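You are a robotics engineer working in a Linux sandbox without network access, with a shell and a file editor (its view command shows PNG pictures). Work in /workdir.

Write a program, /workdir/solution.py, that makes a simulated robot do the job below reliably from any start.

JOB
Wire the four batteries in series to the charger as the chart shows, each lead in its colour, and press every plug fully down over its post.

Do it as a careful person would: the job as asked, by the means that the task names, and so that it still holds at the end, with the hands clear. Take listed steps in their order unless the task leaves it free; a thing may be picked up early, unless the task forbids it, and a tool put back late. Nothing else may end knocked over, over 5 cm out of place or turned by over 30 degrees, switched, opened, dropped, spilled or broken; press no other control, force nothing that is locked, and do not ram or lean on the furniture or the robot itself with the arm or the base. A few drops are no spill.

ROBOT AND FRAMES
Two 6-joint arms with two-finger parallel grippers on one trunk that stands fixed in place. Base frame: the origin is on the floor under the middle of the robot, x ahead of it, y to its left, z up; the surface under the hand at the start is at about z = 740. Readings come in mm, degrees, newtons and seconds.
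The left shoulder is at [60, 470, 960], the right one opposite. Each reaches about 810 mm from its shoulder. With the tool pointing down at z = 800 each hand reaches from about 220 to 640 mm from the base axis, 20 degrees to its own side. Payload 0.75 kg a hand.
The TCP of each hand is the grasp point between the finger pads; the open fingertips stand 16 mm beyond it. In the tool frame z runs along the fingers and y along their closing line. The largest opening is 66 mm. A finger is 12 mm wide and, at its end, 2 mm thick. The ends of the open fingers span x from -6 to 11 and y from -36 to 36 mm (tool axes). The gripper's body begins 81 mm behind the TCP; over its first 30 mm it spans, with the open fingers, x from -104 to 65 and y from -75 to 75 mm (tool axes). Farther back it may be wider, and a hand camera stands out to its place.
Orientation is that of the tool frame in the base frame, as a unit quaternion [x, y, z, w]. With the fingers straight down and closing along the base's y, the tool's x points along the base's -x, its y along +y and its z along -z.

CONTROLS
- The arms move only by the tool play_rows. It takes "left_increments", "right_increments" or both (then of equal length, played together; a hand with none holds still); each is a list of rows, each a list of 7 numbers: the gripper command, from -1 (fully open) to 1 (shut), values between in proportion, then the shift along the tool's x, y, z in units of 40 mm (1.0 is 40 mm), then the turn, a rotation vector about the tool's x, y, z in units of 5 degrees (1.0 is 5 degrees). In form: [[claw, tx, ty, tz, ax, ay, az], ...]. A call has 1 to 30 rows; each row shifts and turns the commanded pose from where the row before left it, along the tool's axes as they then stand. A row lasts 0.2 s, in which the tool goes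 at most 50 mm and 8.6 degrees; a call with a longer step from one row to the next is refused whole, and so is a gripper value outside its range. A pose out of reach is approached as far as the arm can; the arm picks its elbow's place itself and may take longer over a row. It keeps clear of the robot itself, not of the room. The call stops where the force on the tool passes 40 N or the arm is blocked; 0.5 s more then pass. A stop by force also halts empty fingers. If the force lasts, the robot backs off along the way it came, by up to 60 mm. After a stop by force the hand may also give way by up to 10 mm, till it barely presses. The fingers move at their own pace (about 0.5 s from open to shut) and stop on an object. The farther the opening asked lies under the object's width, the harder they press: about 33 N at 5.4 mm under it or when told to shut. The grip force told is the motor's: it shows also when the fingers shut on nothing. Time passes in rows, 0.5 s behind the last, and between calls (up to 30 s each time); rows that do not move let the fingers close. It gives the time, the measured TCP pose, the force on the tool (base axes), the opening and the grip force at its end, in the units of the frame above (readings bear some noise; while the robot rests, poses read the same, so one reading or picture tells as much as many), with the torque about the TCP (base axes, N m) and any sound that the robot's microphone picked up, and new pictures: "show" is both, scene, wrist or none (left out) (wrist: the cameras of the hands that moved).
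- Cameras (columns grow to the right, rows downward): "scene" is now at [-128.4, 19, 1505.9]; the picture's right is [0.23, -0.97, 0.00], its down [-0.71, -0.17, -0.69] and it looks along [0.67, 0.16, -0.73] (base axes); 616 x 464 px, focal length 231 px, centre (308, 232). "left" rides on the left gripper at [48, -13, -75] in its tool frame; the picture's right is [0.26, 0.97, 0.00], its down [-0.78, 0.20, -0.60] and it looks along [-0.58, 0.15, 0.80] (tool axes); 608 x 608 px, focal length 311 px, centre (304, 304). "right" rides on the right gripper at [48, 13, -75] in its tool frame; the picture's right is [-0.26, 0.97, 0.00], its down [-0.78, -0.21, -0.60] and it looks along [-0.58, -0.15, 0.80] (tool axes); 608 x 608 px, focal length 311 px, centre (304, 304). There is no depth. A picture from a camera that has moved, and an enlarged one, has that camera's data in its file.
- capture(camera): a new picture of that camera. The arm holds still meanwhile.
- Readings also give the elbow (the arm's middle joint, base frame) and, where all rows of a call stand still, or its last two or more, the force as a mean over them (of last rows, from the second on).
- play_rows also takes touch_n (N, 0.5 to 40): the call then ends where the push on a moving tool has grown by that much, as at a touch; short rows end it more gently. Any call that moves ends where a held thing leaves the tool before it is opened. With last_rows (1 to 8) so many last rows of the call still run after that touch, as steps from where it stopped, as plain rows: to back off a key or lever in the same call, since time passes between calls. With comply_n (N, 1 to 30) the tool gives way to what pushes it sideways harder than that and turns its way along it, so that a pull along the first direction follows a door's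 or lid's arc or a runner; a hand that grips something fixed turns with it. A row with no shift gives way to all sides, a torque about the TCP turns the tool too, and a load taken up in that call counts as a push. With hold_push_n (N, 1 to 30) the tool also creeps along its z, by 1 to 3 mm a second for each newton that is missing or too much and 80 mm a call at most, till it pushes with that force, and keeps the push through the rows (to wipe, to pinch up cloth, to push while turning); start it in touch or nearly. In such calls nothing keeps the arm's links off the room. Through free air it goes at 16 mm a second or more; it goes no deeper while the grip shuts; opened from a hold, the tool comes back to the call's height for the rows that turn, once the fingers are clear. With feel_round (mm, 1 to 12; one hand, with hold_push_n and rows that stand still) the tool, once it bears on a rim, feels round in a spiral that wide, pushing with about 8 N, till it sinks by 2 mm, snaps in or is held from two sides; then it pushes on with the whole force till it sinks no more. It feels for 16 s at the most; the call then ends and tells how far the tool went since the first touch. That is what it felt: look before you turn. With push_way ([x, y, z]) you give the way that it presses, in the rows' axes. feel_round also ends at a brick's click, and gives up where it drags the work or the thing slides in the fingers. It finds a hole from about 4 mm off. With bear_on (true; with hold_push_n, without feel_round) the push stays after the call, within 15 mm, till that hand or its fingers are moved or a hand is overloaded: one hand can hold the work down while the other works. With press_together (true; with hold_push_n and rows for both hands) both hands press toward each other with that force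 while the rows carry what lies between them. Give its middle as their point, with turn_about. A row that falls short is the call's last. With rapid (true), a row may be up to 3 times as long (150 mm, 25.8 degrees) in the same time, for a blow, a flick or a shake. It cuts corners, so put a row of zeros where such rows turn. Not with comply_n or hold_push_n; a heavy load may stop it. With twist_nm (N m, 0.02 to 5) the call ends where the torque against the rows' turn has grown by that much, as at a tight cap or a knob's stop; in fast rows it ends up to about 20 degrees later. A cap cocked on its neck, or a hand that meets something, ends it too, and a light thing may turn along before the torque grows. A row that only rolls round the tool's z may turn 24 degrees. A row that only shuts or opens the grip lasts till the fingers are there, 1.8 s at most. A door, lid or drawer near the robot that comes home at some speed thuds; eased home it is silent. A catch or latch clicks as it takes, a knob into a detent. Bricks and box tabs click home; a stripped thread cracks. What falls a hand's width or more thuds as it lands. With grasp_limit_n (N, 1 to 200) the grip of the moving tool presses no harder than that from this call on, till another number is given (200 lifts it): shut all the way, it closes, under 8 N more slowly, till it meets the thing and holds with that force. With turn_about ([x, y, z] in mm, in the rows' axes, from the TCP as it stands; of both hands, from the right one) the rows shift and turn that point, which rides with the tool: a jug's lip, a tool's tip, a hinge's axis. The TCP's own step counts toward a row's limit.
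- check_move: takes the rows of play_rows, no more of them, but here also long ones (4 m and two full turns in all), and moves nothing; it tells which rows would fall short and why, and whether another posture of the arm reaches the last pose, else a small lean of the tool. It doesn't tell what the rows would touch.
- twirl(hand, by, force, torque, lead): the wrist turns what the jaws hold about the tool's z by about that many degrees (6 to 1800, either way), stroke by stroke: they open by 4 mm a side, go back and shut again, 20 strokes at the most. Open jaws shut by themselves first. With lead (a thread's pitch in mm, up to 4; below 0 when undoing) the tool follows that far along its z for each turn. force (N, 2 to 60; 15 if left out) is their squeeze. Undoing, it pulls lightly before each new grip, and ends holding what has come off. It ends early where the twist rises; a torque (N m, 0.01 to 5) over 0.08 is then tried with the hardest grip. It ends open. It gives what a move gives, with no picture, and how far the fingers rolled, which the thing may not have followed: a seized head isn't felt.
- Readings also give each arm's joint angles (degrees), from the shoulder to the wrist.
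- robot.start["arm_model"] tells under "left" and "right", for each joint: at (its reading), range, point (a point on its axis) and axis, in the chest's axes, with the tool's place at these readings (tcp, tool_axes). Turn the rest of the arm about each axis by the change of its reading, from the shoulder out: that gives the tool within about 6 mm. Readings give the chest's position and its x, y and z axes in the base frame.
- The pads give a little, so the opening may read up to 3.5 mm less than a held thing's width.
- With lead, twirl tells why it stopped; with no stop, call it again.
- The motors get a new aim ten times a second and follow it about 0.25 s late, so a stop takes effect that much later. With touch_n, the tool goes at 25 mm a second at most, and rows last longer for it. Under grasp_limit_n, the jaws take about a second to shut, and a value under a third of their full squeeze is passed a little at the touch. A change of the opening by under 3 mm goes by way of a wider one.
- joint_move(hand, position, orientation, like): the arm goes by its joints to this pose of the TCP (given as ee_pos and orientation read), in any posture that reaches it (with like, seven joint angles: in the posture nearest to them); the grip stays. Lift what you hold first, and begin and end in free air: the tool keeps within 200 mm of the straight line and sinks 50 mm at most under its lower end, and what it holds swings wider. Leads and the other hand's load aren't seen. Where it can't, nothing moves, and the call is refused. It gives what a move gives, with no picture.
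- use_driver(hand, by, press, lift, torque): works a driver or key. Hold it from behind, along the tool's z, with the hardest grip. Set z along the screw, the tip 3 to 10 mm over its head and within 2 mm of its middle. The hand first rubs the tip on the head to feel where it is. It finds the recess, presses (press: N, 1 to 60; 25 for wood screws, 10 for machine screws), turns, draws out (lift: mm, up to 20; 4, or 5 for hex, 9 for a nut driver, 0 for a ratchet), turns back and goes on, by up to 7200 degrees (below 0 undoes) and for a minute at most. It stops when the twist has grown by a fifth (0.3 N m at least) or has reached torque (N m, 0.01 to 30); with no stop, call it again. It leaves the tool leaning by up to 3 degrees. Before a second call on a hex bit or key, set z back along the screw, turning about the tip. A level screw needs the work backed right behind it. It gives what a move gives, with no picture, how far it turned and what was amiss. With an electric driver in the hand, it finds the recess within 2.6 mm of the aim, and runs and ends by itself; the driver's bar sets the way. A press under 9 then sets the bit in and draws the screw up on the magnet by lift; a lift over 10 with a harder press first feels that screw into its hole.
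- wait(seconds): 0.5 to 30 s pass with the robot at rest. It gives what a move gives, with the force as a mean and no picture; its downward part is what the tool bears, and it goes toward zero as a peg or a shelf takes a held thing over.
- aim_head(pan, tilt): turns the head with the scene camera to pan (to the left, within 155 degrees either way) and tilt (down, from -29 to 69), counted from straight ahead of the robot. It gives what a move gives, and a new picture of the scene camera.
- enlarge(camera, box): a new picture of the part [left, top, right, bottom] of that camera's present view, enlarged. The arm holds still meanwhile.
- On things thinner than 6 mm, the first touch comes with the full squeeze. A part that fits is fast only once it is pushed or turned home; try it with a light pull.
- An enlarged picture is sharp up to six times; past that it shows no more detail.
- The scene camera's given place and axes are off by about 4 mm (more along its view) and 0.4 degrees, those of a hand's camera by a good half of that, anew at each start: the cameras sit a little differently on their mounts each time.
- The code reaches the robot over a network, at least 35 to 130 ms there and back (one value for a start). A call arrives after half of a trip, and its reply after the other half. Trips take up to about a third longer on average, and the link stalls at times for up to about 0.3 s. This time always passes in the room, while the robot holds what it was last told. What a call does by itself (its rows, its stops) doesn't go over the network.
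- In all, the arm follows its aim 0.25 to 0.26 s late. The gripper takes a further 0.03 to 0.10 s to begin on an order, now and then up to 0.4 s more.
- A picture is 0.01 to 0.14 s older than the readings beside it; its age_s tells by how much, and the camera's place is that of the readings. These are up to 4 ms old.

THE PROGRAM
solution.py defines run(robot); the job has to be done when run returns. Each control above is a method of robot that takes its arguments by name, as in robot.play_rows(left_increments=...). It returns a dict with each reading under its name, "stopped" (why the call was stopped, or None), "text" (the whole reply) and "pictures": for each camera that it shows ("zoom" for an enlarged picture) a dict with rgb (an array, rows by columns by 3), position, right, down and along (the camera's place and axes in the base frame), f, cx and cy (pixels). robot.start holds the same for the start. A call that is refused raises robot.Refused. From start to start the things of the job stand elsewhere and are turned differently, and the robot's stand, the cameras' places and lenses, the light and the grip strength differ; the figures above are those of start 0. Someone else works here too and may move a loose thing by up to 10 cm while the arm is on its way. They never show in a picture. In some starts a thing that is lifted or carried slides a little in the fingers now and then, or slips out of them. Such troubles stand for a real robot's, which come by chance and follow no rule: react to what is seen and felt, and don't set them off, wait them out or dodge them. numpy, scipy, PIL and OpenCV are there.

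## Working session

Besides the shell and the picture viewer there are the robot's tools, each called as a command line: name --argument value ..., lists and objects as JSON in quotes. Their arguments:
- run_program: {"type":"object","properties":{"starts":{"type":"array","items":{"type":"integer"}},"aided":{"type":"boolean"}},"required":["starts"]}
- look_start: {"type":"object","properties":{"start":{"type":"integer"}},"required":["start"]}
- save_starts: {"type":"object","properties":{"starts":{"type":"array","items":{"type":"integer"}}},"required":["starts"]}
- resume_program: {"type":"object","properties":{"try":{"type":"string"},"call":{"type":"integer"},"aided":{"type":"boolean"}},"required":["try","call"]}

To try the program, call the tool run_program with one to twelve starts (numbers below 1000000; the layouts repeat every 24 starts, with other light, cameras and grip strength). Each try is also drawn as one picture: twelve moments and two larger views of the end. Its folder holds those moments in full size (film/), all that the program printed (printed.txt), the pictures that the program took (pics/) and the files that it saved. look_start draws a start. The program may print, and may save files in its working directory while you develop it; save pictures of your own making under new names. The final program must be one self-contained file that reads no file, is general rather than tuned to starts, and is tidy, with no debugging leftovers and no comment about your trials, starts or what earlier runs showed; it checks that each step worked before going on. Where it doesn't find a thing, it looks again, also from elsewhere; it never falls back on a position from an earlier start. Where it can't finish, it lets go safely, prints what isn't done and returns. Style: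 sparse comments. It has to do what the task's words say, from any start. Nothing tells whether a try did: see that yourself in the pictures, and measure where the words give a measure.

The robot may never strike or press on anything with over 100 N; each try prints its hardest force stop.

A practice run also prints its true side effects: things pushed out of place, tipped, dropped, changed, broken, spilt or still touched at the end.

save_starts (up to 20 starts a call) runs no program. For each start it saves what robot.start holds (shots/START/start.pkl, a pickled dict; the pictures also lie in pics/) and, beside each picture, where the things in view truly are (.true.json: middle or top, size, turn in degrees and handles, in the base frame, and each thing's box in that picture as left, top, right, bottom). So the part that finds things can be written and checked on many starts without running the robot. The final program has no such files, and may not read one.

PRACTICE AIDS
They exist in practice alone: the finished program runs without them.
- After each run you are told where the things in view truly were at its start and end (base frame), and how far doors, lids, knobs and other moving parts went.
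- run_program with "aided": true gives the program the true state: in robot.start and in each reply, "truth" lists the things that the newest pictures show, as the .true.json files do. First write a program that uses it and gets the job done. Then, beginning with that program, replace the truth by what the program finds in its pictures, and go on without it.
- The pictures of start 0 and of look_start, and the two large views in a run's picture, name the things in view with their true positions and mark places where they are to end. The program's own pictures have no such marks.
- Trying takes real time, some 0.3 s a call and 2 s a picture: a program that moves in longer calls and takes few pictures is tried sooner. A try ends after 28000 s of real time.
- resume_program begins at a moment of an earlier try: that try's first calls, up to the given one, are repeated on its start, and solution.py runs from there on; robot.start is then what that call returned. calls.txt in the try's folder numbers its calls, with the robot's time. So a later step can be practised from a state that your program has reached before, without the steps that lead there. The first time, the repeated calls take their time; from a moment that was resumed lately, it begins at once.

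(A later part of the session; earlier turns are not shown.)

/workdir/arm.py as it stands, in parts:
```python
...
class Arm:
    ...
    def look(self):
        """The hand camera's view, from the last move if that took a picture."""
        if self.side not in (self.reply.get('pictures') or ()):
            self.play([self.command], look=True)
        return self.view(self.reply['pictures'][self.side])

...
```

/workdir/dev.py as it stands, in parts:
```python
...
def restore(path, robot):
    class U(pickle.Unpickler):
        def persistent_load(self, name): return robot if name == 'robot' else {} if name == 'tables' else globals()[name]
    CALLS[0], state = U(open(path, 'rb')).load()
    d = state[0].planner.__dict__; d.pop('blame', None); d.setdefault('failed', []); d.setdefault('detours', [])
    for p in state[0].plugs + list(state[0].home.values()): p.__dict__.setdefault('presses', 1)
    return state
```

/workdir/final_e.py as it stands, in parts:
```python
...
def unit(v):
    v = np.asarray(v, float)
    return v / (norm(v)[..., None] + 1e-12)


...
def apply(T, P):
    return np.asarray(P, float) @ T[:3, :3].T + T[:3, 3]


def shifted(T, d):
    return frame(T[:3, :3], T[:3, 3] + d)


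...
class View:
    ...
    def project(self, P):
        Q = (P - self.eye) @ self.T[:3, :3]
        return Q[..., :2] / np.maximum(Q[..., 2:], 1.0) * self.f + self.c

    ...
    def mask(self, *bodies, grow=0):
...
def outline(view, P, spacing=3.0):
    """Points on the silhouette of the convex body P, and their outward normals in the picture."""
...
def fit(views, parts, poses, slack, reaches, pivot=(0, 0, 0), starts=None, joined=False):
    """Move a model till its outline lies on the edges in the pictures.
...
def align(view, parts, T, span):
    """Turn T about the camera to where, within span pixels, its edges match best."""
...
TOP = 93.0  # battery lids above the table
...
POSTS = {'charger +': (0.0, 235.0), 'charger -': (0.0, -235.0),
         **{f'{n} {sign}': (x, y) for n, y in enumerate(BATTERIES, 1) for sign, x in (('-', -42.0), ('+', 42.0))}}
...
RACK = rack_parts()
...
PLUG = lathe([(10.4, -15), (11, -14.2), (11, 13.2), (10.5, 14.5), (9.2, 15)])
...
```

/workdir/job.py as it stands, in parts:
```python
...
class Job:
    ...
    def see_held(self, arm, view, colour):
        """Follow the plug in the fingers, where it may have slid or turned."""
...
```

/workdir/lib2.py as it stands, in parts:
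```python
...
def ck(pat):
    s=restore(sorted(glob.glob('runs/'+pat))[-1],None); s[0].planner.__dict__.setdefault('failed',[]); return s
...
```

```bash
cd /workdir && sed -n 300,400p arm.py && grep -n "def align" -A45 see.py model.py vis.py | head -120 && grep -n "def fit" -A70 see.py model.py vis.py | head -150
```

```text
            return False
        view.T = camera
        return True

vis.py:265:def align(view, parts, T, span):
vis.py-266-    """Turn T about the camera to where, within span pixels, its edges match best."""
vis.py-267-    size, pad = 2 * span + 1, 2 * span + 8
vis.py-268-    soft = {name: np.pad(cv2.GaussianBlur(view.map[name], (0, 0), 1.5) * (view.hidden == 0), pad)
vis.py-269-            for name in {name for part in parts for name in part[1:] if name}}
vis.py-270-
vis.py-271-    def window(name, p):
vis.py-272-        x, y = np.round(p).astype(int) + pad - span
vis.py-273-        return soft[name][y:y + size, x:x + size]
vis.py-274-
vis.py-275-    score, spots = np.zeros((size, size), np.float32), []
vis.py-276-    for P, inside, outside in parts:
vis.py-277-        points, normals = outline(view, apply(T, P), 5)
vis.py-278-        for p, n in zip(view.project(points), 3 * normals):
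vis.py-279-            if -span < p[0] < view.w + span and -span < p[1] < view.h + span:
vis.py-280-                score += window(inside, p - n) * (window(outside, p + n) if outside else 1 - window(inside, p + n))
vis.py-281-                spots.append(p)
vis.py-282-    if not spots:
vis.py-283-        return T
vis.py-284-    k = np.arange(-span, span + 1) / span
vis.py-285-    score *= 1 - 0.15 * (k[:, None] ** 2 + k[None] ** 2)
vis.py-286-    y, x = np.unravel_index(score.argmax(), score.shape)
vis.py-287-    middle = np.median(spots, 0)
vis.py-288-    R = swing(view.ray(middle), view.ray(middle + [x - span, y - span]))
vis.py-289-    return frame(R, view.eye - R @ view.eye) @ T
vis.py-290-
see.py:84:def fit_plug(views, centres, colour, anchor=None):
see.py-85-    """Poses of a plug that may lie any way up near the given centres, and the share of its outline seen.
see.py-86-
see.py-87-    anchor is where the other end of its lead is held, if it is.
see.py-88-    """
see.py-89-    def refined(parts, R, near, reaches, slack=40):
see.py-90-        poses, score = fit(views, parts, [frame(R, p) for p in centres], (8, slack), reaches,
see.py-91-                           starts=[frame(R, T[:3, 3]) for T in near], joined=True)
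see.py-92-        return np.mean(score[:, 0] / (score[:, 1] + 6)), poses
see.py-93-
see.py-94-    def doubt(poses, turns):
see.py-95-        turn = poses[0] @ turns
see.py-96-        cost = np.mean([mismatch(view, colour, T @ turns) for view, T in zip(views, poses)], 0)
see.py-97-        cost += 0.3 * ramp(turn[:, 2, 0], -0.35, -0.6) + 0.1 * ramp(turn[:, 2, 2], -0.3, -0.7)
see.py-98-        if anchor is not None:
see.py-99-            cost += 0.1 * ramp(turn[:, :3, 0] @ unit(anchor - centres[0]), 0.3, -0.3)
see.py-100-        return cost - 0.02 * (turn[:, 2, 2] > 0.98) - 0.02 * (abs(turn[:, 2, 2]) < 0.05)
see.py-101-
see.py-102-    parts = plug_parts(colour)
see.py-103-    reach = int(np.clip(4 * views[-1].scale(centres[-1]), 5, 14))
see.py-104-    leans = [(0, 0)] + [(a, 45) for a in range(0, 360, 60)] + [(a, 90) for a in range(0, 180, 45)]
see.py-105-    bodies = [refined(parts[:1], turned(a, back=b)[:3, :3], [frame(p=p) for p in centres], (reach, reach // 2, 3, 2))
see.py-106-              for a, b in leans]
see.py-107-    bodies.sort(key=lambda body: -body[0])
see.py-108-    # The outline is nearly the same whichever end is nearer.
see.py-109-    (share, best), ray = bodies[0], unit(centres[-1] - views[-1].eye)
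see.py-110-    bodies.insert(1, refined(parts[:1], swing(UP, best[0][:3, 2] - 2 * ray * (ray @ best[0][:3, 2])), best, (3, 2)))
see.py-111-    distinct = []
see.py-112-    for body in (body for body in bodies if body[0] > 0.7 * share or body is bodies[0]):
see.py-113-        if all(abs(body[1][0][:3, 2] @ other[0][:3, 2]) < 0.96 for _, other in distinct):
see.py-114-            distinct.append(body)
see.py-115-    turns = np.array([turned(0, back=flip) @ turned(a) for flip in (0, 180) for a in range(0, 360, 10)])
see.py-116-    results = []
see.py-117-    for share, poses in distinct[:3]:
see.py-118-        slack = 40
see.py-119-        if abs(poses[0][2, 2]) < 0.35:  # it lies flat, unless the outline is plainly against that
see.py-120-            flat_share, flat = refined(parts[:1], swing(UP, poses[0][:3, 2] * [1, 1, 0]), poses, (3, 2), 0.5)
see.py-121-            if flat_share >= 0.5 * share:
see.py-122-                poses, slack = flat, 0.5
see.py-123-        cost = doubt(poses, turns)
see.py-124-        for k in cost.reshape(2, -1).argmin(1) + [0, len(turns) // 2]:
see.py-125-            share, found = refined(parts, (poses[0] @ turns[k])[:3, :3], poses, (4, 3, 2, 2), slack)
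see.py-126-            results.append((doubt(found, turns[:1])[0] - 0.3 * share, found, share))
see.py-127-            if DEBUG > 1: print('      %.3f %.2f %.3f' % (results[-1][0] + 0.3 * share, share, results[-1][0]), desc(found[0]))
see.py-128-    return min(results, key=lambda result: result[0])[1:]
see.py-129-
see.py-130-
see.py-131-def kinked(curve):
see.py-132-    """From 0 to 1 as a curve bends more sharply than a cable does."""
see.py-133-    steps = np.diff(curve, axis=0)
see.py-134-    return ramp(np.max(norm(np.diff(unit(steps), axis=0)) / norm(steps[1:])), 0.08, 0.3)
see.py-135-
see.py-136-
see.py-137-def arch(A, B):
see.py-138-    """A smooth curve of the cable's length from plug A to plug B."""
see.py-139-    a, b = apply(A, (21, 0, -3)), apply(B, (21, 0, -3))
see.py-140-    t = np.linspace(0, 1, 37)[:, None]
see.py-141-    curves = [(1 - t) ** 3 * a + 3 * t * (1 - t) ** 2 * (a + k * A[:3, 0]) + 3 * t * t * (1 - t) * (b + k * B[:3, 0])
see.py-142-              + t ** 3 * b for k in range(30, 170, 10)]
see.py-143-    return min(curves, key=lambda P: abs(norm(np.diff(P, axis=0)).sum() - (SPAN - 42)) + 50 * kinked(P))
see.py-144-
see.py-145-
see.py-146-def trace(view, colour, A, B):
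see.py-147-    """The best way for a cable from plug A to plug B through the picture, and the share of it in colour."""
see.py-148-    curve = arch(A, B)
see.py-149-    uv = view.project(curve)
see.py-150-    normals = unit(np.gradient(uv, axis=0))[:, ::-1] * [1, -1]
see.py-151-    aside = np.arange(-40, 41) * view.scale(curve[0])
see.py-152-    grid = uv[:, None] + aside[None, :, None] * normals[:, None]
see.py-153-    seen = sample(cv2.GaussianBlur(view.map[colour], (0, 0), 1.0), grid)
see.py-154-    jump = np.subtract.outer(np.arange(81), np.arange(81))
--
vis.py:239:def fit(views, parts, poses, slack, reaches, pivot=(0, 0, 0), starts=None, joined=False):
vis.py-240-    """Move a model till its outline lies on the edges in the pictures.
vis.py-241-
vis.py-242-    It has one orientation, but a place of its own in each view. slack is how far (mm, degrees) it may
vis.py-243-    be from the given poses. Returns the new poses and, for each view, the points matched and looked for.
vis.py-244-    """
vis.py-245-    n = len(views)
vis.py-246-    now = list(starts or poses)
vis.py-247-    prior = np.diag(np.append(np.full(3 * n, slack[0]), np.radians(np.ones(3) * slack[1])) ** -2.0)
vis.py-248-    for reach in reaches:
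vis.py-249-        centres = [apply(T, pivot) for T in now]
vis.py-250-        terms = [match(view, parts, T, c, reach, joined) for view, T, c in zip(views, now, centres)]
vis.py-251-        J = np.vstack([np.hstack([np.kron(np.eye(n)[i], t[0][:, :3]), t[0][:, 3:]]) for i, t in enumerate(terms)])
vis.py-252-        offset, weight = (np.concatenate([t[k] for t in terms]) for k in (1, 2))
vis.py-253-        drift = np.concatenate([c - apply(T, pivot) for c, T in zip(centres, poses)]
vis.py-254-                               + [Rot.from_matrix(now[0][:3, :3] @ poses[0][:3, :3].T).as_rotvec()])
vis.py-255-        step = np.zeros(3 * n + 3)
vis.py-256-        for width in reach / np.arange(1, 5):
vis.py-257-            trust = weight / (1 + ((offset - J @ step) / max(width, 0.6)) ** 2) ** 2
vis.py-258-            step = np.linalg.solve(J.T @ (J * trust[:, None]) + prior, J.T @ (trust * offset) - prior @ drift)
vis.py-259-        R = Rot.from_rotvec(step[-3:]).as_matrix()
vis.py-260-        now = [frame(R, c + d - R @ c) @ T for T, c, d in zip(now, centres, step.reshape(-1, 3))]
vis.py-261-    hits = np.split(weight * np.exp(-(offset - J @ step) ** 2), np.cumsum([len(t[1]) for t in terms])[:-1])
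vis.py-262-    return now, np.array([[h.sum(), len(h)] for h in hits])
vis.py-263-
vis.py-264-
vis.py-265-def align(view, parts, T, span):
vis.py-266-    """Turn T about the camera to where, within span pixels, its edges match best."""
vis.py-267-    size, pad = 2 * span + 1, 2 * span + 8
vis.py-268-    soft = {name: np.pad(cv2.GaussianBlur(view.map[name], (0, 0), 1.5) * (view.hidden == 0), pad)
vis.py-269-            for name in {name for part in parts for name in part[1:] if name}}
vis.py-270-
vis.py-271-    def window(name, p):
vis.py-272-        x, y = np.round(p).astype(int) + pad - span
vis.py-273-        return soft[name][y:y + size, x:x + size]
vis.py-274-
vis.py-275-    score, spots = np.zeros((size, size), np.float32), []
vis.py-276-    for P, inside, outside in parts:
vis.py-277-        points, normals = outline(view, apply(T, P), 5)
vis.py-278-        for p, n in zip(view.project(points), 3 * normals):
vis.py-279-            if -span < p[0] < view.w + span and -span < p[1] < view.h + span:
vis.py-280-                score += window(inside, p - n) * (window(outside, p + n) if outside else 1 - window(inside, p + n))
vis.py-281-                spots.append(p)
vis.py-282-    if not spots:
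vis.py-283-        return T
vis.py-284-    k = np.arange(-span, span + 1) / span
vis.py-285-    score *= 1 - 0.15 * (k[:, None] ** 2 + k[None] ** 2)
vis.py-286-    y, x = np.unravel_index(score.argmax(), score.shape)
vis.py-287-    middle = np.median(spots, 0)
vis.py-288-    R = swing(view.ray(middle), view.ray(middle + [x - span, y - span]))
vis.py-289-    return frame(R, view.eye - R @ view.eye) @ T
vis.py-290-
```

```bash
cd /workdir && cat lib2.py; cat t73.py; ls runs/061_start3015 | head -50; grep -n "rack" runs/061_start3015/printed.txt | head -60
```

```text
import glob,sys,os
os.chdir('/workdir')
exec(''.join(open(f).read() for f in 'vis.py dev.py model.py see.py kin.py arm.py plan.py job.py'.split()))
from mont import mont
def ck(pat):
    s=restore(sorted(glob.glob('runs/'+pat))[-1],None); s[0].planner.__dict__.setdefault('failed',[]); return s
def crop(view,T,size=220,R=38):
    x,y=view.project(T[:3,3]); r=R*view.scale(T[:3,3]); k=size/(2*r)
    M=np.array([[k,0,size/2-k*x],[0,k,size/2-k*y]])
    im=cv2.warpAffine(np.clip(view.rgb[:,:,::-1]**0.75*175,0,255).astype(np.uint8),M,(size,size),flags=cv2.INTER_CUBIC)
    f=lambda P:(view.project(apply(T,P))@M[:,:2].T+M[:,2]).astype(np.int32)
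    cv2.polylines(im,[f(lathe([(11,15)]))],True,(255,0,0),1)
    cv2.polylines(im,[f(lathe([(11,-15)]))],True,(0,160,0),1)
    cv2.polylines(im,[f([[11,0,-3],[21,0,-3]])],False,(255,0,255),2)
    return im
import sys,glob,json,numpy as np,pickle,cv2
import final_e as S
np.set_printoptions(precision=1,suppress=True,linewidth=200)
d='runs/059_start3015/pics/'
def pic(n,c):
    j=json.load(open(d+'%03d_%s.json'%(n,c))); j['rgb']=cv2.imread(d+'%03d_%s.png'%(n,c))[:,:,::-1]; return j
class R:
    start=pickle.load(open('shots/3015/start.pkl','rb')); k=4
    def aim_head(s,**k): return {'pictures':{'scene':pic(4,'scene')}}
    def enlarge(s,**k): s.k+=1; return {'pictures':{'zoom':pic(s.k,'zoom')}}
for masked in (0,1):
    job=S.Job(R()); job.prepare(); arm=job.arms[1]
    def feed(n):
        p=pic(n,'right'); T=S.View(p).T@S.inv(arm.camera)
        arm.reply={'right_orientation':S.Rot.from_matrix(T[:3,:3]).as_quat(),'right_ee_pos':T[:3,3],'right_width':21.,'pictures':{'right':p}}
    for n in (20,21,23,35,60,62,77):
        feed(n)
        try: job.bearings(arm,arm.look(),'4 -',45)
        except S.Retry: print('no',n)
    job.home['4 -']=S.Plug('black',S.turned(100,job.planner.post('4 -')),'4 -')
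    feed(101)
    best=[]
    for az in (90,270):
        arm.held=S.inv(S.side_grip(az,50)[0]); v=arm.look()
        (T,),((h,m),)=S.fit([v],S.plug_parts('black'),[arm.hand@arm.held],(5,15),(12,8,5,3,2,2),starts=[S.align(v,S.plug_parts('black'),arm.hand@arm.held,40)],joined=True)
        best.append((h/m,az,S.inv(arm.hand)@T))
    print([b[:2] for b in best]); arm.held=max(best,key=lambda b:b[0])[2]; print(arm.held[:3,3],arm.held[:3,2]*57.3)
    for n in range(104,132):
        if not glob.glob(d+'%03d_right.png'%n): continue
        feed(n); view=arm.look()
        if masked: view.hidden|=view.mask(*(S.apply(p.pose,S.PLUG) for p in job.home.values()),grow=2)
        job.see_held(arm,view,'black')
        try: job.bearings(arm,view,'charger -',45 if n==104 else 25)
        except S.Retry: print('no rack')
        print(n,arm.held[:3,3],arm.held[:3,2]*57.3,'foot',S.apply(arm.hand@arm.held,(0,0,-15))-job.planner.post('charger -')+[0,0,15])
calls.txt
ck_0006_plan.pkl
ck_0015_mount.pkl
ck_0035_step.pkl
ck_0040_plan.pkl
ck_0049_mount.pkl
ck_0068_step.pkl
ck_0072_plan.pkl
ck_0081_mount.pkl
ck_0101_step.pkl
ck_0106_plan.pkl
ck_0116_step.pkl
ck_0121_plan.pkl
ck_0127_mount.pkl
ck_0151_step.pkl
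ck_0155_plan.pkl
ck_0163_mount.pkl
ck_0184_step.pkl
ck_0188_plan.pkl
ck_0195_mount.pkl
ck_0216_step.pkl
ck_0220_plan.pkl
ck_0227_mount.pkl
ck_0248_step.pkl
ck_0252_plan.pkl
ck_0262_mount.pkl
ck_0282_step.pkl
ck_0286_plan.pkl
ck_0295_mount.pkl
ck_0313_step.pkl
ck_0317_plan.pkl
ck_0325_mount.pkl
ck_0346_step.pkl
ck_0350_plan.pkl
ck_0358_mount.pkl
ck_0377_step.pkl
ck_0381_plan.pkl
ck_0389_mount.pkl
ck_0409_step.pkl
film
film.png
log.txt
pics
printed.txt
solution.py
```

```bash
cd /workdir && sed -n 1,110p runs/061_start3015/log.txt | cut -c1-200; grep -n "def bearings" -A22 job.py; grep -n "def mount" -A110 job.py
```

```text
   0    tips left [ 5.6 -0.3 -2.5] 262/410
   0    tips right [-1.4 -1.4  4.3] 230/382
   6    rack left [12.5  5.  10. ] [-1.9 -0.8  2.3] (np.float64(265.0), np.float64(475.0))
   6    CAL left [-51.  23.  71.  -0.  87. -51.] [-3.9 -1.9 -1.6  1.9  0.8 -2.3] 4 [0. 0. 0. 0. 0. 0. 0. 0. 0. 0. 0. 0.]
   6    rack right [18.5 -8.7 -2.9] [ 1.1  0.4 -3. ] (np.float64(271.0), np.float64(423.0))
   6    CAL right [ 50.  18.  62.   0. 100.  50.] [-12.6   0.9   4.1  -1.1  -0.4   3. ] 6 [0. 0. 0. 0. 0. 0. 0. 0. 0. 0. 0. 0.]
   6 survey r[348 375]0.80/2~0.9 r[367 156]0.79/2~0.9 y[ 363 -114]0.79/2~0.9 y[424 101]0.79/2~0.9 y[ 441 -118]0.78/1~0.9 y[309 241]0.78/1~1.0 y[316  21]0.76/1~1.0 y[ 398 -331]0.73/2~0.9 b[ 406 -420]0.
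   6    route room 66 n 74
   6 PLAN right black p[ 406.2 -419.7  755.5] tilt 3 boot 76/-1 -> 4 - boot -60 lay -105 cost 7.7 grip az 180 tilt 30 [ 22.  46.  97. -29.  59. 149.]
   8   inspect 0.72 p[ 408.4 -418.   756.5] tilt 1 boot 81/0 off [2.2 1.7 1. ]
   8    route room 67 n 73
   9   near 28 58/87 p[ 406.2 -419.7  755.2] tilt 1 boot 82/-0 miss [ -3.4  -2.4 -28.7] F [0.6 0.6 3.4] 
  10   near 0 63/98 p[ 406.2 -419.7  755.2] tilt 2 boot 82/-2 miss [ 2.3 -0.9 -1.5] F [1.  1.  3.8] 
  11   width 21.1
  12   held [-0.3  0.1 10.7] [-24.6   0.  -51.7] 0.82 
  12    adapt 0 0.0
  15   held [0.5 0.2 9.9] [-21.3   0.2 -53.2] 0.70 
  15    rack right [-8.6 -8.3  1.8] [-0.2  1.7  0.3] (np.float64(153.0), np.float64(975.0))
  15    CAL right [ 22.  57.  41.  26.  85. -99.] [ 4.1  5.7 -3.8  0.2 -1.7 -0.3] 10 [ 1.4 -0.2 -0.1 -0.9  0.7 -1.5 -4.4 -0.8  1.5  0.4 -0.1 -0.4]
  15   foot [15.7 -8.3 35.7] lean [ 0.3 -3.2] F [-13.6  -5.7  -1. ]
  16   held [ 0.5  0.3 10. ] [-20.6   0.3 -53.5] 0.73 
  16    rack right [-0.5 -4.1 -0.2] [-0.1 -0.4  0.1] (np.float64(132.0), np.float64(968.0))
  16    CAL right [ 25.  56.  44.  22.  84. -98.] [ 1.9  5.7 -1.9  0.3 -0.6 -0.3] 7 [ 1.7 -0.2 -0.1 -1.1  0.1 -1.4 -3.9 -0.3  0.2  0.8 -1.8  0.1]
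  16   foot [ 0.9  2.3 27.2] lean [ 0.8 -0. ] F [14.7  7.4 -1.6]
  17   held [ 0.3  0.2 10.2] [-21.2   0.3 -53.2] 0.64 
  17    rack right [ 0.5 -0.5 -0.5] [ 0.2 -0.3 -0. ] (np.float64(122.0), np.float64(916.0))
  17    CAL right [ 25.  55.  47.  22.  82. -98.] [ 1.6  6.3 -1.5  0.2 -0.3 -0.3] 7 [ 1.7 -0.2 -0.1 -1.1  0.1 -1.4 -3.9 -0.3  0.2  0.8 -1.8  0.1]
  17   foot [-0.8  0.5 24.2] lean [0.  0.6] F [15.   6.7 -2.8]
  18   held [ 0.1  0.2 10.4] [-22.5   0.2 -52.7] 0.76 
  18    rack right [ 0.1  4.6 -0.1] [-0.1  0.   0. ] (np.float64(134.0), np.float64(880.0))
  18    CAL right [ 24.  55.  49.  23.  80. -97.] [ 1.5  1.7 -1.4  0.2 -0.3 -0.4] 2 [ 1.7 -0.2 -0.1 -1.1  0.1 -1.4 -3.9 -0.3  0.2  0.8 -1.8  0.1]
  18   foot [ 0.6 -6.1 18.1] lean [-0.5  1.3] F [13.9  7.1 -1.6]
  19   held [0.7 0.3 9.7] [-19.3   0.8 -54. ] 0.72 
  19    rack right [-0.6 -4.1  0.5] [-0.1  0.4 -0.1] (np.float64(144.0), np.float64(1009.0))
  19    CAL right [ 24.  56.  45.  24.  84. -99.] [ 1.7  5.7 -1.9  0.3 -0.7 -0.3] 7 [ 1.7 -0.2 -0.1 -1.1  0.1 -1.4 -3.9 -0.3  0.2  0.8 -1.8  0.1]
  19   foot [ 0.1  3.2 29.7] lean [ 1.3 -3.1] F [-12.7  -4.7  -0.6]
  20   held [ 0.2  0.2 10.3] [-21.7   0.2 -53. ] 0.62 
  20    rack right [ 0.3  0.3 -0.3] [ 0.4  0.2 -0. ] (np.float64(106.0), np.float64(968.0))
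  20    CAL right [  25.   57.   43.   20.   86. -101.] [ 1.2  5.9 -1.5 -0.2 -0.9 -0.3] 7 [ 1.7 -0.2 -0.1 -1.1  0.1 -1.4 -3.9 -0.3  0.2  0.8 -1.8  0.1]
  20   foot [-0.3 -1.5 24.3] lean [-0.1  0.5] F [-9.5 -4.1 -0.4]
  21   held [ 0.3  0.2 10.2] [-22.    0.4 -52.9] 0.65 
  21    rack right [-0.1 -0.2 -0.4] [-0.1 -0.4 -0. ] (np.float64(95.0), np.float64(902.0))
  21    CAL right [  25.   57.   44.   21.   85. -101.] [ 1.9  5.9 -1.2 -0.  -0.5 -0.3] 6 [ 1.7 -0.2 -0.1 -1.1  0.1 -1.4 -3.9 -0.3  0.2  0.8 -1.8  0.1]
  21   foot [-1.1  0.3 16.6] lean [-0.8  2.5] F [-0.9 -1.1  2.2]
  22   held [ 0.2  0.2 10.3] [-22.7   0.1 -52.6] 0.73 
  22    rack right [ 0.3  3.5 -0.2] [0.5 0.4 0.1] (np.float64(111.0), np.float64(795.0))
  22    CAL right [  24.   57.   47.   24.   81. -101.] [ 1.4  2.8 -0.8 -0.5 -0.9 -0.4] 4 [ 1.7 -0.2 -0.1 -1.1  0.1 -1.4 -3.9 -0.3  0.2  0.8 -1.8  0.1]
  22   foot [-0.5 -4.   8.8] lean [-0.5  1.4] F [14.4  6.4 -1.6]
  23    sink 2 [1.2 0.7 2.7] [-2.6 -1.1  1.8]
  24    sink 4 [ 2.2 -1.4 -1.2] [-2.8 -0.9  3.1]
  28    rack right [-0.2 -3.  -0.2] [-1.2 -0.7 -0.3] (np.float64(110.0), np.float64(1074.0))
  28    CAL right [  24.   56.   44.   25.   85. -100.] [ 2.   4.7 -0.8  0.6 -0.2 -0.1] 5 [ 1.7 -0.2 -0.1 -1.1  0.1 -1.4 -3.9 -0.3  0.2  0.8 -1.8  0.1]
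  28    posted 4 - [ 0.3  2.5 -2.2] lean [ 1.1 -0.6] 40/57 core 1.00
  30    sink 5 [-0.6 -1.2 -1.2] [13.2  4.6  2.7]
  31    sink 12 [-0.5 -1.2 -1.4] [8.2 1.8 9.7]
  32    sink 20 [-1.  -1.4 -1.8] [-5.  -2.7 20.3]
  33    rack right [ 0.7  0.5 -0.9] [0.8 0.1 0.2] (np.float64(98.0), np.float64(891.0))
  33    CAL right [  25.   56.   47.   23.   82. -100.] [ 1.3  5.1  0.2 -0.2 -0.3 -0.3] 4 [ 1.7 -0.2 -0.1 -1.1  0.1 -1.4 -3.9 -0.3  0.2  0.8 -1.8  0.1]
  33   press [-1.7 -1.4 -0.9] F [-2.  -2.4 20.9]
  40 survey r[348 375]0.80/2~0.9 r[367 156]0.79/2~0.9 y[ 397 -330]0.80/3~0.9 y[ 364 -114]0.79/2~0.9 y[ 441 -118]0.79/1~0.9 y[424 101]0.78/2~0.9 y[309 241]0.78/1~1.0 y[316  21]0.76/1~1.0 b[ 487 -330]0.
  40    route room 39 n 54
  40 PLAN right black p[ 487.2 -329.5  751. ] tilt 90 boot 50/0 -> 4 - boot 100 lay 145 cost 18.1 grip az -90 tilt 50 [ 3. 70. 50. 28. 91. 39.]
  41   inspect 0.73 p[ 489.4 -319.4  747.5] tilt 90 boot 49/1 off [ 2.2 10.1 -3.5]
  42   near 28 69/93 p[ 487.2 -329.5  751. ] tilt 89 boot 50/0 miss [ 10.2   2.6 -23.8] F [1.1 0.5 3.6] 
  43   near 0 87/123 p[ 487.2 -329.5  751. ] tilt 88 boot 50/-0 miss [-1.6 -1.8  2.5] F [2.7 0.1 1.7] 
  44   near 0 89/124 p[ 487.2 -329.5  751. ] tilt 88 boot 50/-0 miss [-0.8 -1.7  3.7] F [ 0.4  0.5 -5. ] 
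  45   near 0 85/120 p[ 487.2 -329.5  751. ] tilt 88 boot 51/-0 miss [-0.4 -0.1 -0.5] F [-0.7 -0.5 -4.9] 
  46   width 20.6
  47   held [ 9.  -0.2 19.5] [-44.1   1.5 -36.5] 0.79 
  47    adapt 0 0.0
  49   held [ 8.9 -0.1 19.6] [-44.3   0.8 -36.3] 0.69 
  49    rack right [0.8 4.2 7.3] [ 1.8 -0.1  0.4] (np.float64(694.0), np.float64(1384.0))
  49    CAL right [ 46.  36.  90. -70.  30.  97.] [ -3.2 -12.6  -5.   -1.8   0.1  -0.4] 22 [ 1.7 -0.2 -0.1 -1.1  0.1 -1.4 -3.9 -0.3  0.2  0.8 -1.8  0.1]
  49   foot [-4.1 17.1 34.2] lean [0.1 1.2] F [-4.7 -4.5  1.6]
  50   held [ 9.  -0.1 19.5] [-44.5   1.3 -36.1] 0.72 
  50    rack right [ 0.4 -0.1 -0.1] [ 0.1 -0.1  0.1] (np.float64(690.0), np.float64(1350.0))
  50    CAL right [ 45.  34.  93. -73.  27. 100.] [-1.9 -4.5 -1.5 -0.8 -0.3 -0.1] 6 [ 0.8 -0.1  0.4 -0.6  0.  -2.5 -7.9  2.6  1.3  0.5 -3.8 -1.1]
  50   foot [-1.9  1.8 34. ] lean [0.4 0.6] F [ 7.1  8.  -4. ]
  51   held [ 8.9 -0.1 19.7] [-44.4   1.3 -36.2] 0.70 
  51    rack right [ 0.4  0.  -0.1] [-0.   0.   0.1] (np.float64(643.0), np.float64(1398.0))
  51    CAL right [ 44.  34.  95. -79.  24. 105.] [-2.2 -4.7 -1.4 -0.8 -0.4 -0.2] 6 [ 0.8 -0.1  0.4 -0.6  0.  -2.5 -7.9  2.6  1.3  0.5 -3.8 -1.1]
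  51   foot [-1.2  0.8 25.5] lean [-0.1 -0.3] F [0.7 2.1 2.6]
  52   held [ 8.9 -0.1 19.9] [-43.2   1.7 -37.6] 0.62 
  52    rack right [-0.   0.1  0. ] [-0.  -0.1 -0.1] (np.float64(606.0), np.float64(1413.0))
  52    CAL right [ 43.  35.  95. -82.  24. 108.] [-1.3 -3.1 -0.9 -0.5 -0.3 -0. ] 3 [ 0.6 -0.   0.5 -0.6  0.1 -2.8 -9.5  3.8  1.2  0.5 -4.3 -1.5]
  52   foot [ 0.4  0.7 18. ] lean [-0.1 -0.3] F [-1.7 -1.8  2.6]
  53   held [ 9.  -0.1 19.8] [-43.6   1.7 -37.2] 0.59 
  53    rack right [-0.1 -0.2  0.1] [ 0.  -0.1  0. ] (np.float64(581.0), np.float64(1387.0))
  53    CAL right [ 43.  36.  95. -85.  24. 111.] [-1.1 -3.  -1.  -0.5 -0.2 -0. ] 3 [ 0.6 -0.   0.5 -0.6  0.1 -2.8 -9.5  3.8  1.2  0.5 -4.3 -1.5]
  53   foot [ 0.7 -0.   8.9] lean [-0.1 -0.1] F [-0.3 -1.6  4.3]
  54    sink 2 [ 0.6 -0.   6.4] [3.2 1.5 4.3]
  55    sink 4 [ 0.5 -0.2  4.3] [ 0.1 -0.1  9.4]
  56    sink 6 [ 0.4 -0.2  1.5] [ 1.6 -0.5  7.8]
  57    sink 8 [ 0.  -0.8 -0.2] [ 3.3  2.5 10.5]
  61    rack right [-0.1  0.  -0.1] [-0.   0.2  0.1] (np.float64(624.0), np.float64(1356.0))
  61    CAL right [ 44.  35.  94. -77.  24. 103.] [-1.2 -2.9 -1.  -0.5 -0.4 -0.1] 3 [ 0.6 -0.   0.5 -0.6  0.1 -2.8 -9.5  3.8  1.2  0.5 -4.3 -1.5]
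  61    posted 4 - [ 1.3 -0.3 -0.8] lean [-5.3 -1.4] 59/82 core 1.00
  63    sink 5 [-2.2  1.   0.5] [-2.7 -2.8  8.2]
  64    sink 12 [-1.5  1.4  0.1] [-0.9 -1.3 16. ]
  65    sink 20 [-1.5  1.2 -0.2] [-4.7 -4.2 24.1]
  66    rack right [ 0.5 -0.1 -0.3] [-0.  -0.  -0.1] (np.float64(598.0), np.float64(1393.0))
  66    CAL right [ 44.  36.  94. -81.  24. 108.] [-1.5 -2.9 -0.7 -0.5 -0.4 -0. ] 3 [ 0.6 -0.   0.5 -0.6  0.1 -2.8 -9.5  3.8  1.2  0.5 -4.3 -1.5]
  66   press [-1.9  1.4  0. ] F [-5.8 -4.3 24.9]
  72    proud 4 - -0.9 [-0.1  0.2 -0.8] [21.5 40. ] core 1.00
  72 survey r[348 375]0.80/2~0.9 r[367 156]0.79/2~0.9 y[ 365 -123]0.80/2~0.9 y[ 396 -327]0.79/2~0.9 y[424 101]0.79/2~0.8 y[309 241]0.79/1~1.0 y[ 441 -118]0.79/1~0.8 y[316  21]0.76/1~1.0 b[420 -36]0.71
  72   FREE 4 - D 147 az 125 p[420.2 -35.6 751. ] tilt 90 boot 42/18 top rel 8 share 0.71 link 0.84
  72   second 16.9 stand inf
  72    route room 55 n 38
  72 PLAN right black p[420.2 -35.6 751. ] tilt 90 boot 42/18 -> charger - boot 10  cost 16.9 grip az 100 tilt 60 [ 61.  72.  42. -32.  72. -54.]
  74   inspect 0.74 p[417. -22. 747.] tilt 90 boot 43/27 off [-3.3 13.6 -4. ]
131:    def bearings(self, arm, view, post, span):
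132-        view.hidden |= view.mask(*(apply(p.pose, PLUG) for p in self.home.values()), grow=2)
133-        if not any(arm.find_rack(view, self.rack, s, (*POSTS[post], TOP)) for s in (span, 60)):
134-            raise Retry('the rack is not in sight')
135-
136-    def see_held(self, arm, view, colour):
137-        """Follow the plug in the fingers, where it may have slid or turned."""
138-        def fitted(expected, start, slack):
139-            (pose,), ((hits, n),) = fit([view], parts, [expected], slack, (12, 8, 5, 3, 2, 2),
140-                                        starts=[start], joined=True)
141-            return hits / (n + 1e-9), pose
142-
143-        parts, last = plug_parts(colour), arm.hand @ arm.held
144-        share, seen = fitted(last, last, (2, 5))
145-        enough = np.clip(share + 0.2, 0.45, 0.62)
146-        if share < enough:
147-            far = share < 0.42
148-            turns = product(range(-60, 61, 20), (0, -40, 40)) if far else product(range(-30, 31, 15), (0,))
149-            poses = [arm.hand @ turned(0, back=a) @ arm.held @ turned(b) for a, b in turns]
150-            share, seen = max((fitted(T if far else last, align(view, parts, T, 40), (5, 15)) for T in poses),
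151-                              key=lambda found: found[0] - gap(found[1], last)[1] / 800)
152-        held = inv(arm.hand) @ seen  #dev
153-        log('  held', held[:3, 3], held[:3, 2] * 57.3, '%.2f' % share, 'TURNED %.0f' % gap(held, arm.held)[1] if share >= enough and gap(held, arm.held)[1] > 15 else '')
343:    def mount(self, plan):
344-        """Lower the held plug over the tip of its post."""
345-        arm = plan.arm
346-
347-        def lower(height, aim, span=0):
348-            if arm.margin(plan.goal @ inv(arm.held)) < 0.5 or gap(arm.held, inv(plan.grip))[1] > 12:
349-                self.planner.adapt(plan)
350-            arm.move(shifted(plan.goal, (*aim, height)) @ inv(arm.held), step=6, look=True)
351-            return apply(self.sight(plan, span), (0, 0, -15)) - (*aim, -15)
352-
353-        with suppress(Retry):  # from this high the rack may be out of view
354-            self.sight(plan, 45)
355-        for aim in [(0, 0)] * 3 + [(2.5, 0), (-2.5, 0), (0, 2.5), (0, -2.5)]:
356-            lower(31, aim, 25)
357-            lower(24, aim)
358-            if norm(lower(18.5, aim)[:2]) < 2.5:
359-                lag = arm.lag.copy()
360-                foot = lower(7, aim)
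361-                if foot[2] >= 11.5 and norm(foot[:2]) < 3.5:  # it bears on the round tip: slide it to the middle
362-                    log('  SLIDE')
363-                    foot = lower(7, aim - 0.5 * foot[:2])
364-                if foot[2] < 11.5 and norm(foot[:2]) < 6:
365-                    return
366-                arm.lag = lag  # what held the arm back was the post, not friction
367-        raise Retry(f'the {plan.plug.colour} plug does not go onto {plan.post}')
368-
369-    def insert(self, plan):
370-        """Push the held plug down its post as far as the fingers' friction allows."""
371-        arm, plug = plan.arm, plan.plug
372-        plug.pose, plug.post = turned(yaw(arm.hand @ arm.held), plan.goal[:3, 3]), plan.post
373-        plug.sights = []
374-        self.home[plan.post] = plug
375-        if plan.landing is not None:
376-            self.planner.laid[plan.post].append(heading(plan.landing - plug.at))
377-        arm.sink((plug.pose @ inv(arm.held))[:3, :3], arm.held[:3, 3], plug.at, (2, 4, 6, 8, 10), 1.0)
378-        arm.let_go(NARROW_CLAW)
379-
380-    def see_posted(self, arm, plug):
381-        """The pose of a plug on its post, which may lean and stand proud."""
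382-        view = arm.look()
383-        hidden = view.hidden.copy()
384-        self.bearings(arm, view, plug.post, 20)
385-        view.hidden = hidden
386-        seen = on_post(view, plug)
387-        if seen is None:
388-            del self.home[plug.post]
389-            raise Retry(f'the {plug.colour} plug did not stay on {plug.post}')
390-        return seen
391-
392-    def press(self, arm, plug):
393-        """Press on top of a plug with shut fingers, and see and feel that it is fully down."""
394-        R = arm.hand[:3, :3]
395-        tip = FINGER[0 if R[2, 0] > 0 else 2] * [1, 0, 1]
396-        top = plug.at + 15 * UP
397-        plug.presses += 1
398-        for force in (20, 26, 26):
399-            for height in (14, 22, 30, 38):
400-                arm.move(frame(R, top + height * UP - R @ tip), step=10)
401-                if apply(arm.hand, tip)[2] > top[2] + 8:
402-                    break
403-            arm.grip(1, look=True)
404-            if arm.width > 6:
405-                arm.let_go()
406-                continue
407-            seen = self.see_posted(arm, plug)
408-            aim = apply(seen, (0, 0, 17))
409-            if norm(seen[:3, 3] - plug.at) < 3.5:
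410-                aim[:2] = top[:2]
411-            for _ in range(3):
412-                arm.move(frame(R, aim - R @ tip), step=4)
413-                if norm((apply(arm.hand, tip) - aim)[:2]) < 2.5:
414-                    break
415-            arm.sink(R, tip, top, (5, 12, force), -5)
416-            self.bearings(arm, arm.look(), plug.post, 20)
417-            felt = apply(arm.hand, tip) - top
418-            log('  press', felt, 'F', arm.force)
419-            plug.pose = turned(yaw(seen), plug.at)
420-            plug.firm = -6 < felt[2] < 2.2 and norm(felt[:2]) < 9
421-            arm.move(arm.hand)
422-            if plug.firm:
423-                break
424-        arm.move(hovering(arm.hand, 30), step=15)
425-        if not plug.firm:
426-            raise Retry(f'the {plug.colour} plug does not go fully down on {plug.post}')
427-        self.planner.forgive()
428-
429-    def step(self):
430-        for arm in self.arms:
431-            arm.trail = []
432-        if self.next_link():
433-            self.search()
434-        plan = self.plan = self.approach()
435-        arm, plug = plan.arm, plan.plug
436-        again = plug.post and not plug.firm
437-        if again and not plug.stubborn:
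438-            return self.press(arm, plug)
439-        self.shaken += plan.caught
440-        self.pick(plan)
441-        self.lift(plan)
442-        if not again:
443-            plug.presses = 0
444-            self.carry(plan)
445-        if plan.post:
446-            checkpoint('mount', self, plan)
447-            self.mount(plan)
448-            self.insert(plan)
449-            self.press(arm, plug)
450-        else:
451-            self.planner.detours.append(plan)
452-            arm.move(shifted(plan.goal, UP * 8) @ inv(arm.held), step=8)
453-            arm.move(plan.goal @ inv(arm.held), step=4)
```

```bash
cd /workdir && grep -n "def sight" -A22 job.py; grep -n "def look" -A25 arm.py; grep -n "^RACK" -B30 -A10 model.py; cat dev.py; cat > t80.py <<'E'
exec(open('lib2.py').read())
import time
job,plan=ck('061_start3015/ck_0015_mount.pkl')
arm=plan.arm
print(arm.reply.keys(), arm.reply.get('pictures',{}).keys())
E
python3 t80.py
```

```text
158:    def sight(self, plan, span=0):
159-        """The held plug in the frame of its seat, as the hand's camera sees the two."""
160-        arm = plan.arm
161-        view = arm.look()
162-        self.see_held(arm, view, plan.plug.colour)
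163-        self.bearings(arm, view, plan.post, span)
164-        D = inv(frame(p=plan.goal[:3, 3])) @ arm.hand @ arm.held  #dev
165-        log('  foot', apply(D, (0, 0, -15)) + [0, 0, 15], 'lean', D[:2, 2] * 57.3, 'F', arm.force)
166-        return inv(frame(p=plan.goal[:3, 3])) @ arm.hand @ arm.held
167-
168-    # ------------------------------------------------------------ choosing
169-
170-    def above(self, plug):
171-        """The loose leads that lie on this plug's lead."""
172-        return [p for p in self.plugs if p.mate and not p.post and not p.mate.post and p not in (plug, plug.mate)
173-                and lies_under(self.bench, plug, p)]
174-
175-    def close_link(self, anchor, other):
176-        """Bring the free plug to the other post; failing that, stand it up or lay the whole lead anew."""
177-        planner = self.planner
178-        if anchor.mate:
179-            plan = planner.second(anchor.mate, other)
180-            if plan.cost > 11:
273:    def look(self):
274-        """The hand camera's view, from the last move if that took a picture."""
275-        if self.side not in (self.reply.get('pictures') or ()):
276-            self.play([self.command], look=True)
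277-        return self.view(self.reply['pictures'][self.side])
278-
279-    def find_fingers(self, picture):
280-        view = View(picture)
281-        view.T = self.camera
282-        parts = [(P, 'black', None) for P in fingers(self.width)]
283-        starts = [align(view, parts, shifted(self.tips, view.T[:3, 2] * depth), 45) for depth in range(-16, 17, 4)]
284-        fits = [fit([view], parts, [self.tips], (3, 0.2), (12, 12, 8, 5, 3, 2, 2), view.eye, [T]) for T in starts]
285-        (tips,), ((hits, n),) = max(fits, key=lambda found: found[1][0, 0])
286-        log('   tips', self.side, tips[:3, 3], '%.0f/%.0f' % (hits, n))
287-        if hits > 0.3 * n:
288-            self.tips = tips
289-
290-    def find_rack(self, view, rack, span, pivot=(0, 0, TOP)):
291-        """Correct the arm's idea of the world by where the rack is seen."""
292-        start = align(view, RACK, rack, span) if span else rack
293-        (seen,), ((hits, n),) = fit([view], RACK, [rack], (10, 2.5), (14, 10, 8, 5, 3, 2, 2), pivot, [start])
294-        score = hits.round(), n  #dev
295-        log('   rack', self.side, apply(seen, pivot) - apply(rack, pivot), Rot.from_matrix(seen[:3, :3] @ rack[:3, :3].T).as_rotvec(degrees=True), score)
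296-        camera = rack @ inv(seen) @ view.T
297-        as_expected = norm(apply(seen, pivot) - apply(rack, pivot)) < 1.5
298-        enough = min(60, (10 if as_expected else 25) + 0.25 * n)
14-
15-# The chart, from right to left so that no lead arches over a post still to be used; nearer post first.
16-CHART = [('black', '4 -', 'charger -'), ('yellow', '3 -', '4 +'), ('yellow', '2 -', '3 +'),
17-         ('yellow', '1 -', '2 +'), ('red', 'charger +', '1 +')]
18-OTHER_END = {post: other for _, *posts in CHART for post, other in (posts, posts[::-1])}
19-
20-# Boxes round the batteries, their bar, the charger's posts, the charger, the tray, the plate and the table.
21-BLOCKS = np.array([[-56, 56, -177, 177, 0, TOP], [-10, 10, -205, 205, 0, TOP + 5], [-23, 23, 214, 256, 0, TOP],
22-                   [-23, 23, -256, -214, 0, TOP], [110, 260, -125, 125, 0, 85], [-66, 66, -190, 190, 0, 19],
23-                   [-72, 72, -276, 276, 0, 4], [-900, 900, -900, 900, -90, 0]])
24-
25-
26-def rack_parts():
27-    """Convex parts of the rack, each with its colour and the colour around it."""
28-    post = lathe([(4.96, 2), (4.96, 13.9), (4.35, 15.3), (2.9, 15.95)], 24)
29-    collar = lathe([(12.4, 0), (12.4, 1.95)])
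30-    marks = (box(-40.5, -35.8, -28.4, -18.8, 0, 0), box(37.8, 48, -24.9, -22.5, 0, 0),
31-             box(41.7, 44.1, -28.9, -18.6, 0, 0), box(-55.4, -55.4, -17.1, 17.1, -62.4, -27.9),
32-             box(-9.2, 8.4, -34, 34, 2.9, 3.6))
33-    parts = [(post + [x, y, TOP], 'grey', None) for x, y in POSTS.values()]
34-    for y in BATTERIES:
35-        lid = np.array([0, y, TOP])
36-        parts += [(collar + lid + [-42, 0, 0], 'black', 'green'), (collar + lid + [42, 0, 0], 'red', 'green'),
37-                  (bevelled(55.5, 34.35, -25, 0, 1.8) + lid, 'green', None)]
38-        parts += [(mark + lid, 'grey', 'green') for mark in marks]
39-    for colour, y in (('red', 235), ('black', -235)):
40-        parts.append((bevelled(22.2, 20.1, 4, TOP - 0.3, 4) + [0, y, 0], colour, None))
41-    return parts + [(box(-22.5, -22.5, -244, -226, TOP - 30.1, TOP - 21.5), 'grey', 'black')]
42-
43-
44:RACK = rack_parts()
45-
46-# A plug's frame: origin in its middle, z to its top, x along the boot where the cable leaves it.
47-PLUG = lathe([(10.4, -15), (11, -14.2), (11, 13.2), (10.5, 14.5), (9.2, 15)])
48-BOOT = lathe([(4.7, 9), (3.0, 20.5)], 16)[:, [2, 0, 1]] - [0, 0, 3]
49-
50-FINGER = np.array([[x, y, 15.67] for x in (-4.8, 5.16) for y in (0.05, 1.64)]
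51-                  + [[x, y, -32] for x in (-21.19, 15.28) for y in (4.41, 20.81)])
52-FINGER_ROOT = np.array([[x, y, z] for x, z in ((-28, -50), (22, -48), (20, -62), (-20, -62)) for y in (5.5, 32)])
53-
54-

DEBUG = 1
MOST_TROUBLES = 99
TROUBLES = []
def note(e):
    import traceback
    TROUBLES.append(e); log('RETRY', e if isinstance(e, Retry) else 'BUG ' + traceback.format_exc())
RESUME = None
RATIOS = []
import time, pickle, io, gzip
np.set_printoptions(precision=1, suppress=True, linewidth=220)
LOG = open('log.txt', 'w')
CALLS = [0]
def log(*a):
    print('%4d' % CALLS[0], *a, file=LOG, flush=True)
def desc(T): return 'p%s tilt %.0f boot %.0f/%.0f' % (T[:3, 3], angle(T[:3, 2], UP), heading(T[:3, 0]), 90 - angle(T[:3, 0], UP))
class Counting:
    def __init__(self, robot): self.r = robot; self.start = robot.start; self.Refused = robot.Refused
    def __getattr__(self, name):
        def call(**k):
            out = getattr(self.r, name)(**k); CALLS[0] += 1
            return out
        return call
_view_init = View.__init__
def _init(self, pic): _view_init(self, pic); self._pic = pic
def _get(self): return {k: v for k, v in self.__dict__.items() if k not in ('rgb', 'map')}
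def _set(self, s): _view_init(self, s['_pic']); self.__dict__.update(s)
View.__init__, View.__getstate__, View.__setstate__ = _init, _get, _set
def checkpoint(tag, *state):
    class P(pickle.Pickler):
        def persistent_id(self, o):
            if isinstance(o, Counting): return 'robot'
            if isinstance(o, type) and globals().get(o.__name__) is o and o.__module__ == View.__module__: return o.__name__
            if o is state[0].planner.tables: return 'tables'
    with open('ck_%04d_%s.pkl' % (CALLS[0], tag), 'wb') as f: P(f).dump((CALLS[0], state))
def restore(path, robot):
    class U(pickle.Unpickler):
        def persistent_load(self, name): return robot if name == 'robot' else {} if name == 'tables' else globals()[name]
    CALLS[0], state = U(open(path, 'rb')).load()
    d = state[0].planner.__dict__; d.pop('blame', None); d.setdefault('failed', []); d.setdefault('detours', [])
    for p in state[0].plugs + list(state[0].home.values()): p.__dict__.setdefault('presses', 1)
    return state
dict_keys(['stopped', 'text', 'clock', 'left_ee_pos', 'left_orientation', 'left_ft_force', 'left_wrist_torque', 'left_width', 'left_grasp_force', 'left_joint angles', 'left_elbow', 'right_ee_pos', 'right_orientation', 'right_ft_force', 'right_wrist_torque', 'right_width', 'right_grasp_force', 'right_joint angles', 'right_elbow', "right joints allow a turn about the tool's z of", 'chest position', 'chest axes', 'head pan, tilt', 'pictures']) dict_keys(['right'])
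```

```bash
cd /workdir && ls runs/*/ck_*_mount.pkl | cut -d/ -f2 | uniq -c | tail -30; nproc; cat > t80.py <<'E'
exec(open('lib2.py').read())
import time
def test(path,verbose=False):
    job,plan=restore(path,None)
    arm=plan.arm
    if arm.side not in (arm.reply.get('pictures') or ()): return None
    view=arm.look()
    try: job.see_held(arm,view,plan.plug.colour)
    except Exception as e: return None
    view.hidden |= view.mask(*(apply(p.pose, PLUG) for p in job.home.values()), grow=2)
    pivot=(*POSTS[plan.post],TOP); rack=job.rack
    out=[]
    ray=unit(apply(rack,pivot)-view.eye)
    t=time.time()
    for d in (0,-8,8,-16,16):
        start=align(view,RACK,shifted(rack,ray*d),45)
        (seen,), ((hits, n),) = fit([view], RACK, [rack], (10, 2.5), (14, 10, 8, 5, 3, 2, 2), pivot, [start])
        out.append((hits,n,apply(seen,pivot)-apply(rack,pivot)))
        if verbose: print(d,out[-1],Rot.from_matrix(seen[:3, :3] @ rack[:3, :3].T).as_rotvec(degrees=True),time.time()-t)
        if verbose:
            im=np.clip(view.rgb[:,:,::-1]**0.75*175,0,255).astype(np.uint8).copy()
            for P,_,_ in RACK:
                pts,_n=outline(view,apply(seen,P),5)
                for p in view.project(pts): cv2.circle(im,tuple(np.round(p).astype(int).tolist()),1,(255,0,255),-1)
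            ims.append(im)
    return out
if __name__=='__main__':
    ims=[]
    test('runs/061_start3015/ck_0015_mount.pkl',True)
    ims.append(ims[0]*0)
    cv2.imwrite('viz/a.png',np.vstack([np.hstack(ims[:3]),np.hstack(ims[3:])]))
E
python3 t80.py
```

```text
     15 050_start2022
     11 052_start1001
     11 053_start1001
     10 053_start1007
     11 053_start1008
     11 053_start1011
     10 053_start1013
     10 053_start1025
     12 054_start2400
     12 054_start2403
     10 054_start2405
     10 054_start2417
     11 054_start2419
     11 054_start2423
      1 055_start2405
     15 055_start2424
     12 055_start2427
     10 055_start2441
     10 055_start2443
     10 055_start2447
     11 056_start2405
     10 056_start2429
     10 056_start2453
     10 056_start2465
     10 056_start2467
     12 056_start2477
     12 061_start3015
     11 061_start3016
     12 061_start3018
     10 061_start3019
2
0 (np.float64(152.56093074205978), np.float64(975.0), array([-8.6, -8.3,  1.8])) [-0.2  1.7  0.3] 0.09613180160522461
-8 (np.float64(152.92048966800314), np.float64(974.0), array([-8.6, -8.3,  1.8])) [-0.2  1.7  0.3] 0.1995234489440918
8 (np.float64(286.06607713615097), np.float64(810.0), array([-8.9, 13.6,  1. ])) [-0.6  1.1  0.1] 0.3023526668548584
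-16 (np.float64(123.82166718577541), np.float64(1022.0), array([ -8.9, -13.4,  11.3])) [6.8 6.2 1.6] 0.4115893840789795
16 (np.float64(286.0552037387248), np.float64(810.0), array([-8.9, 13.6,  1. ])) [-0.6  1.1  0.1] 0.510871410369873
```

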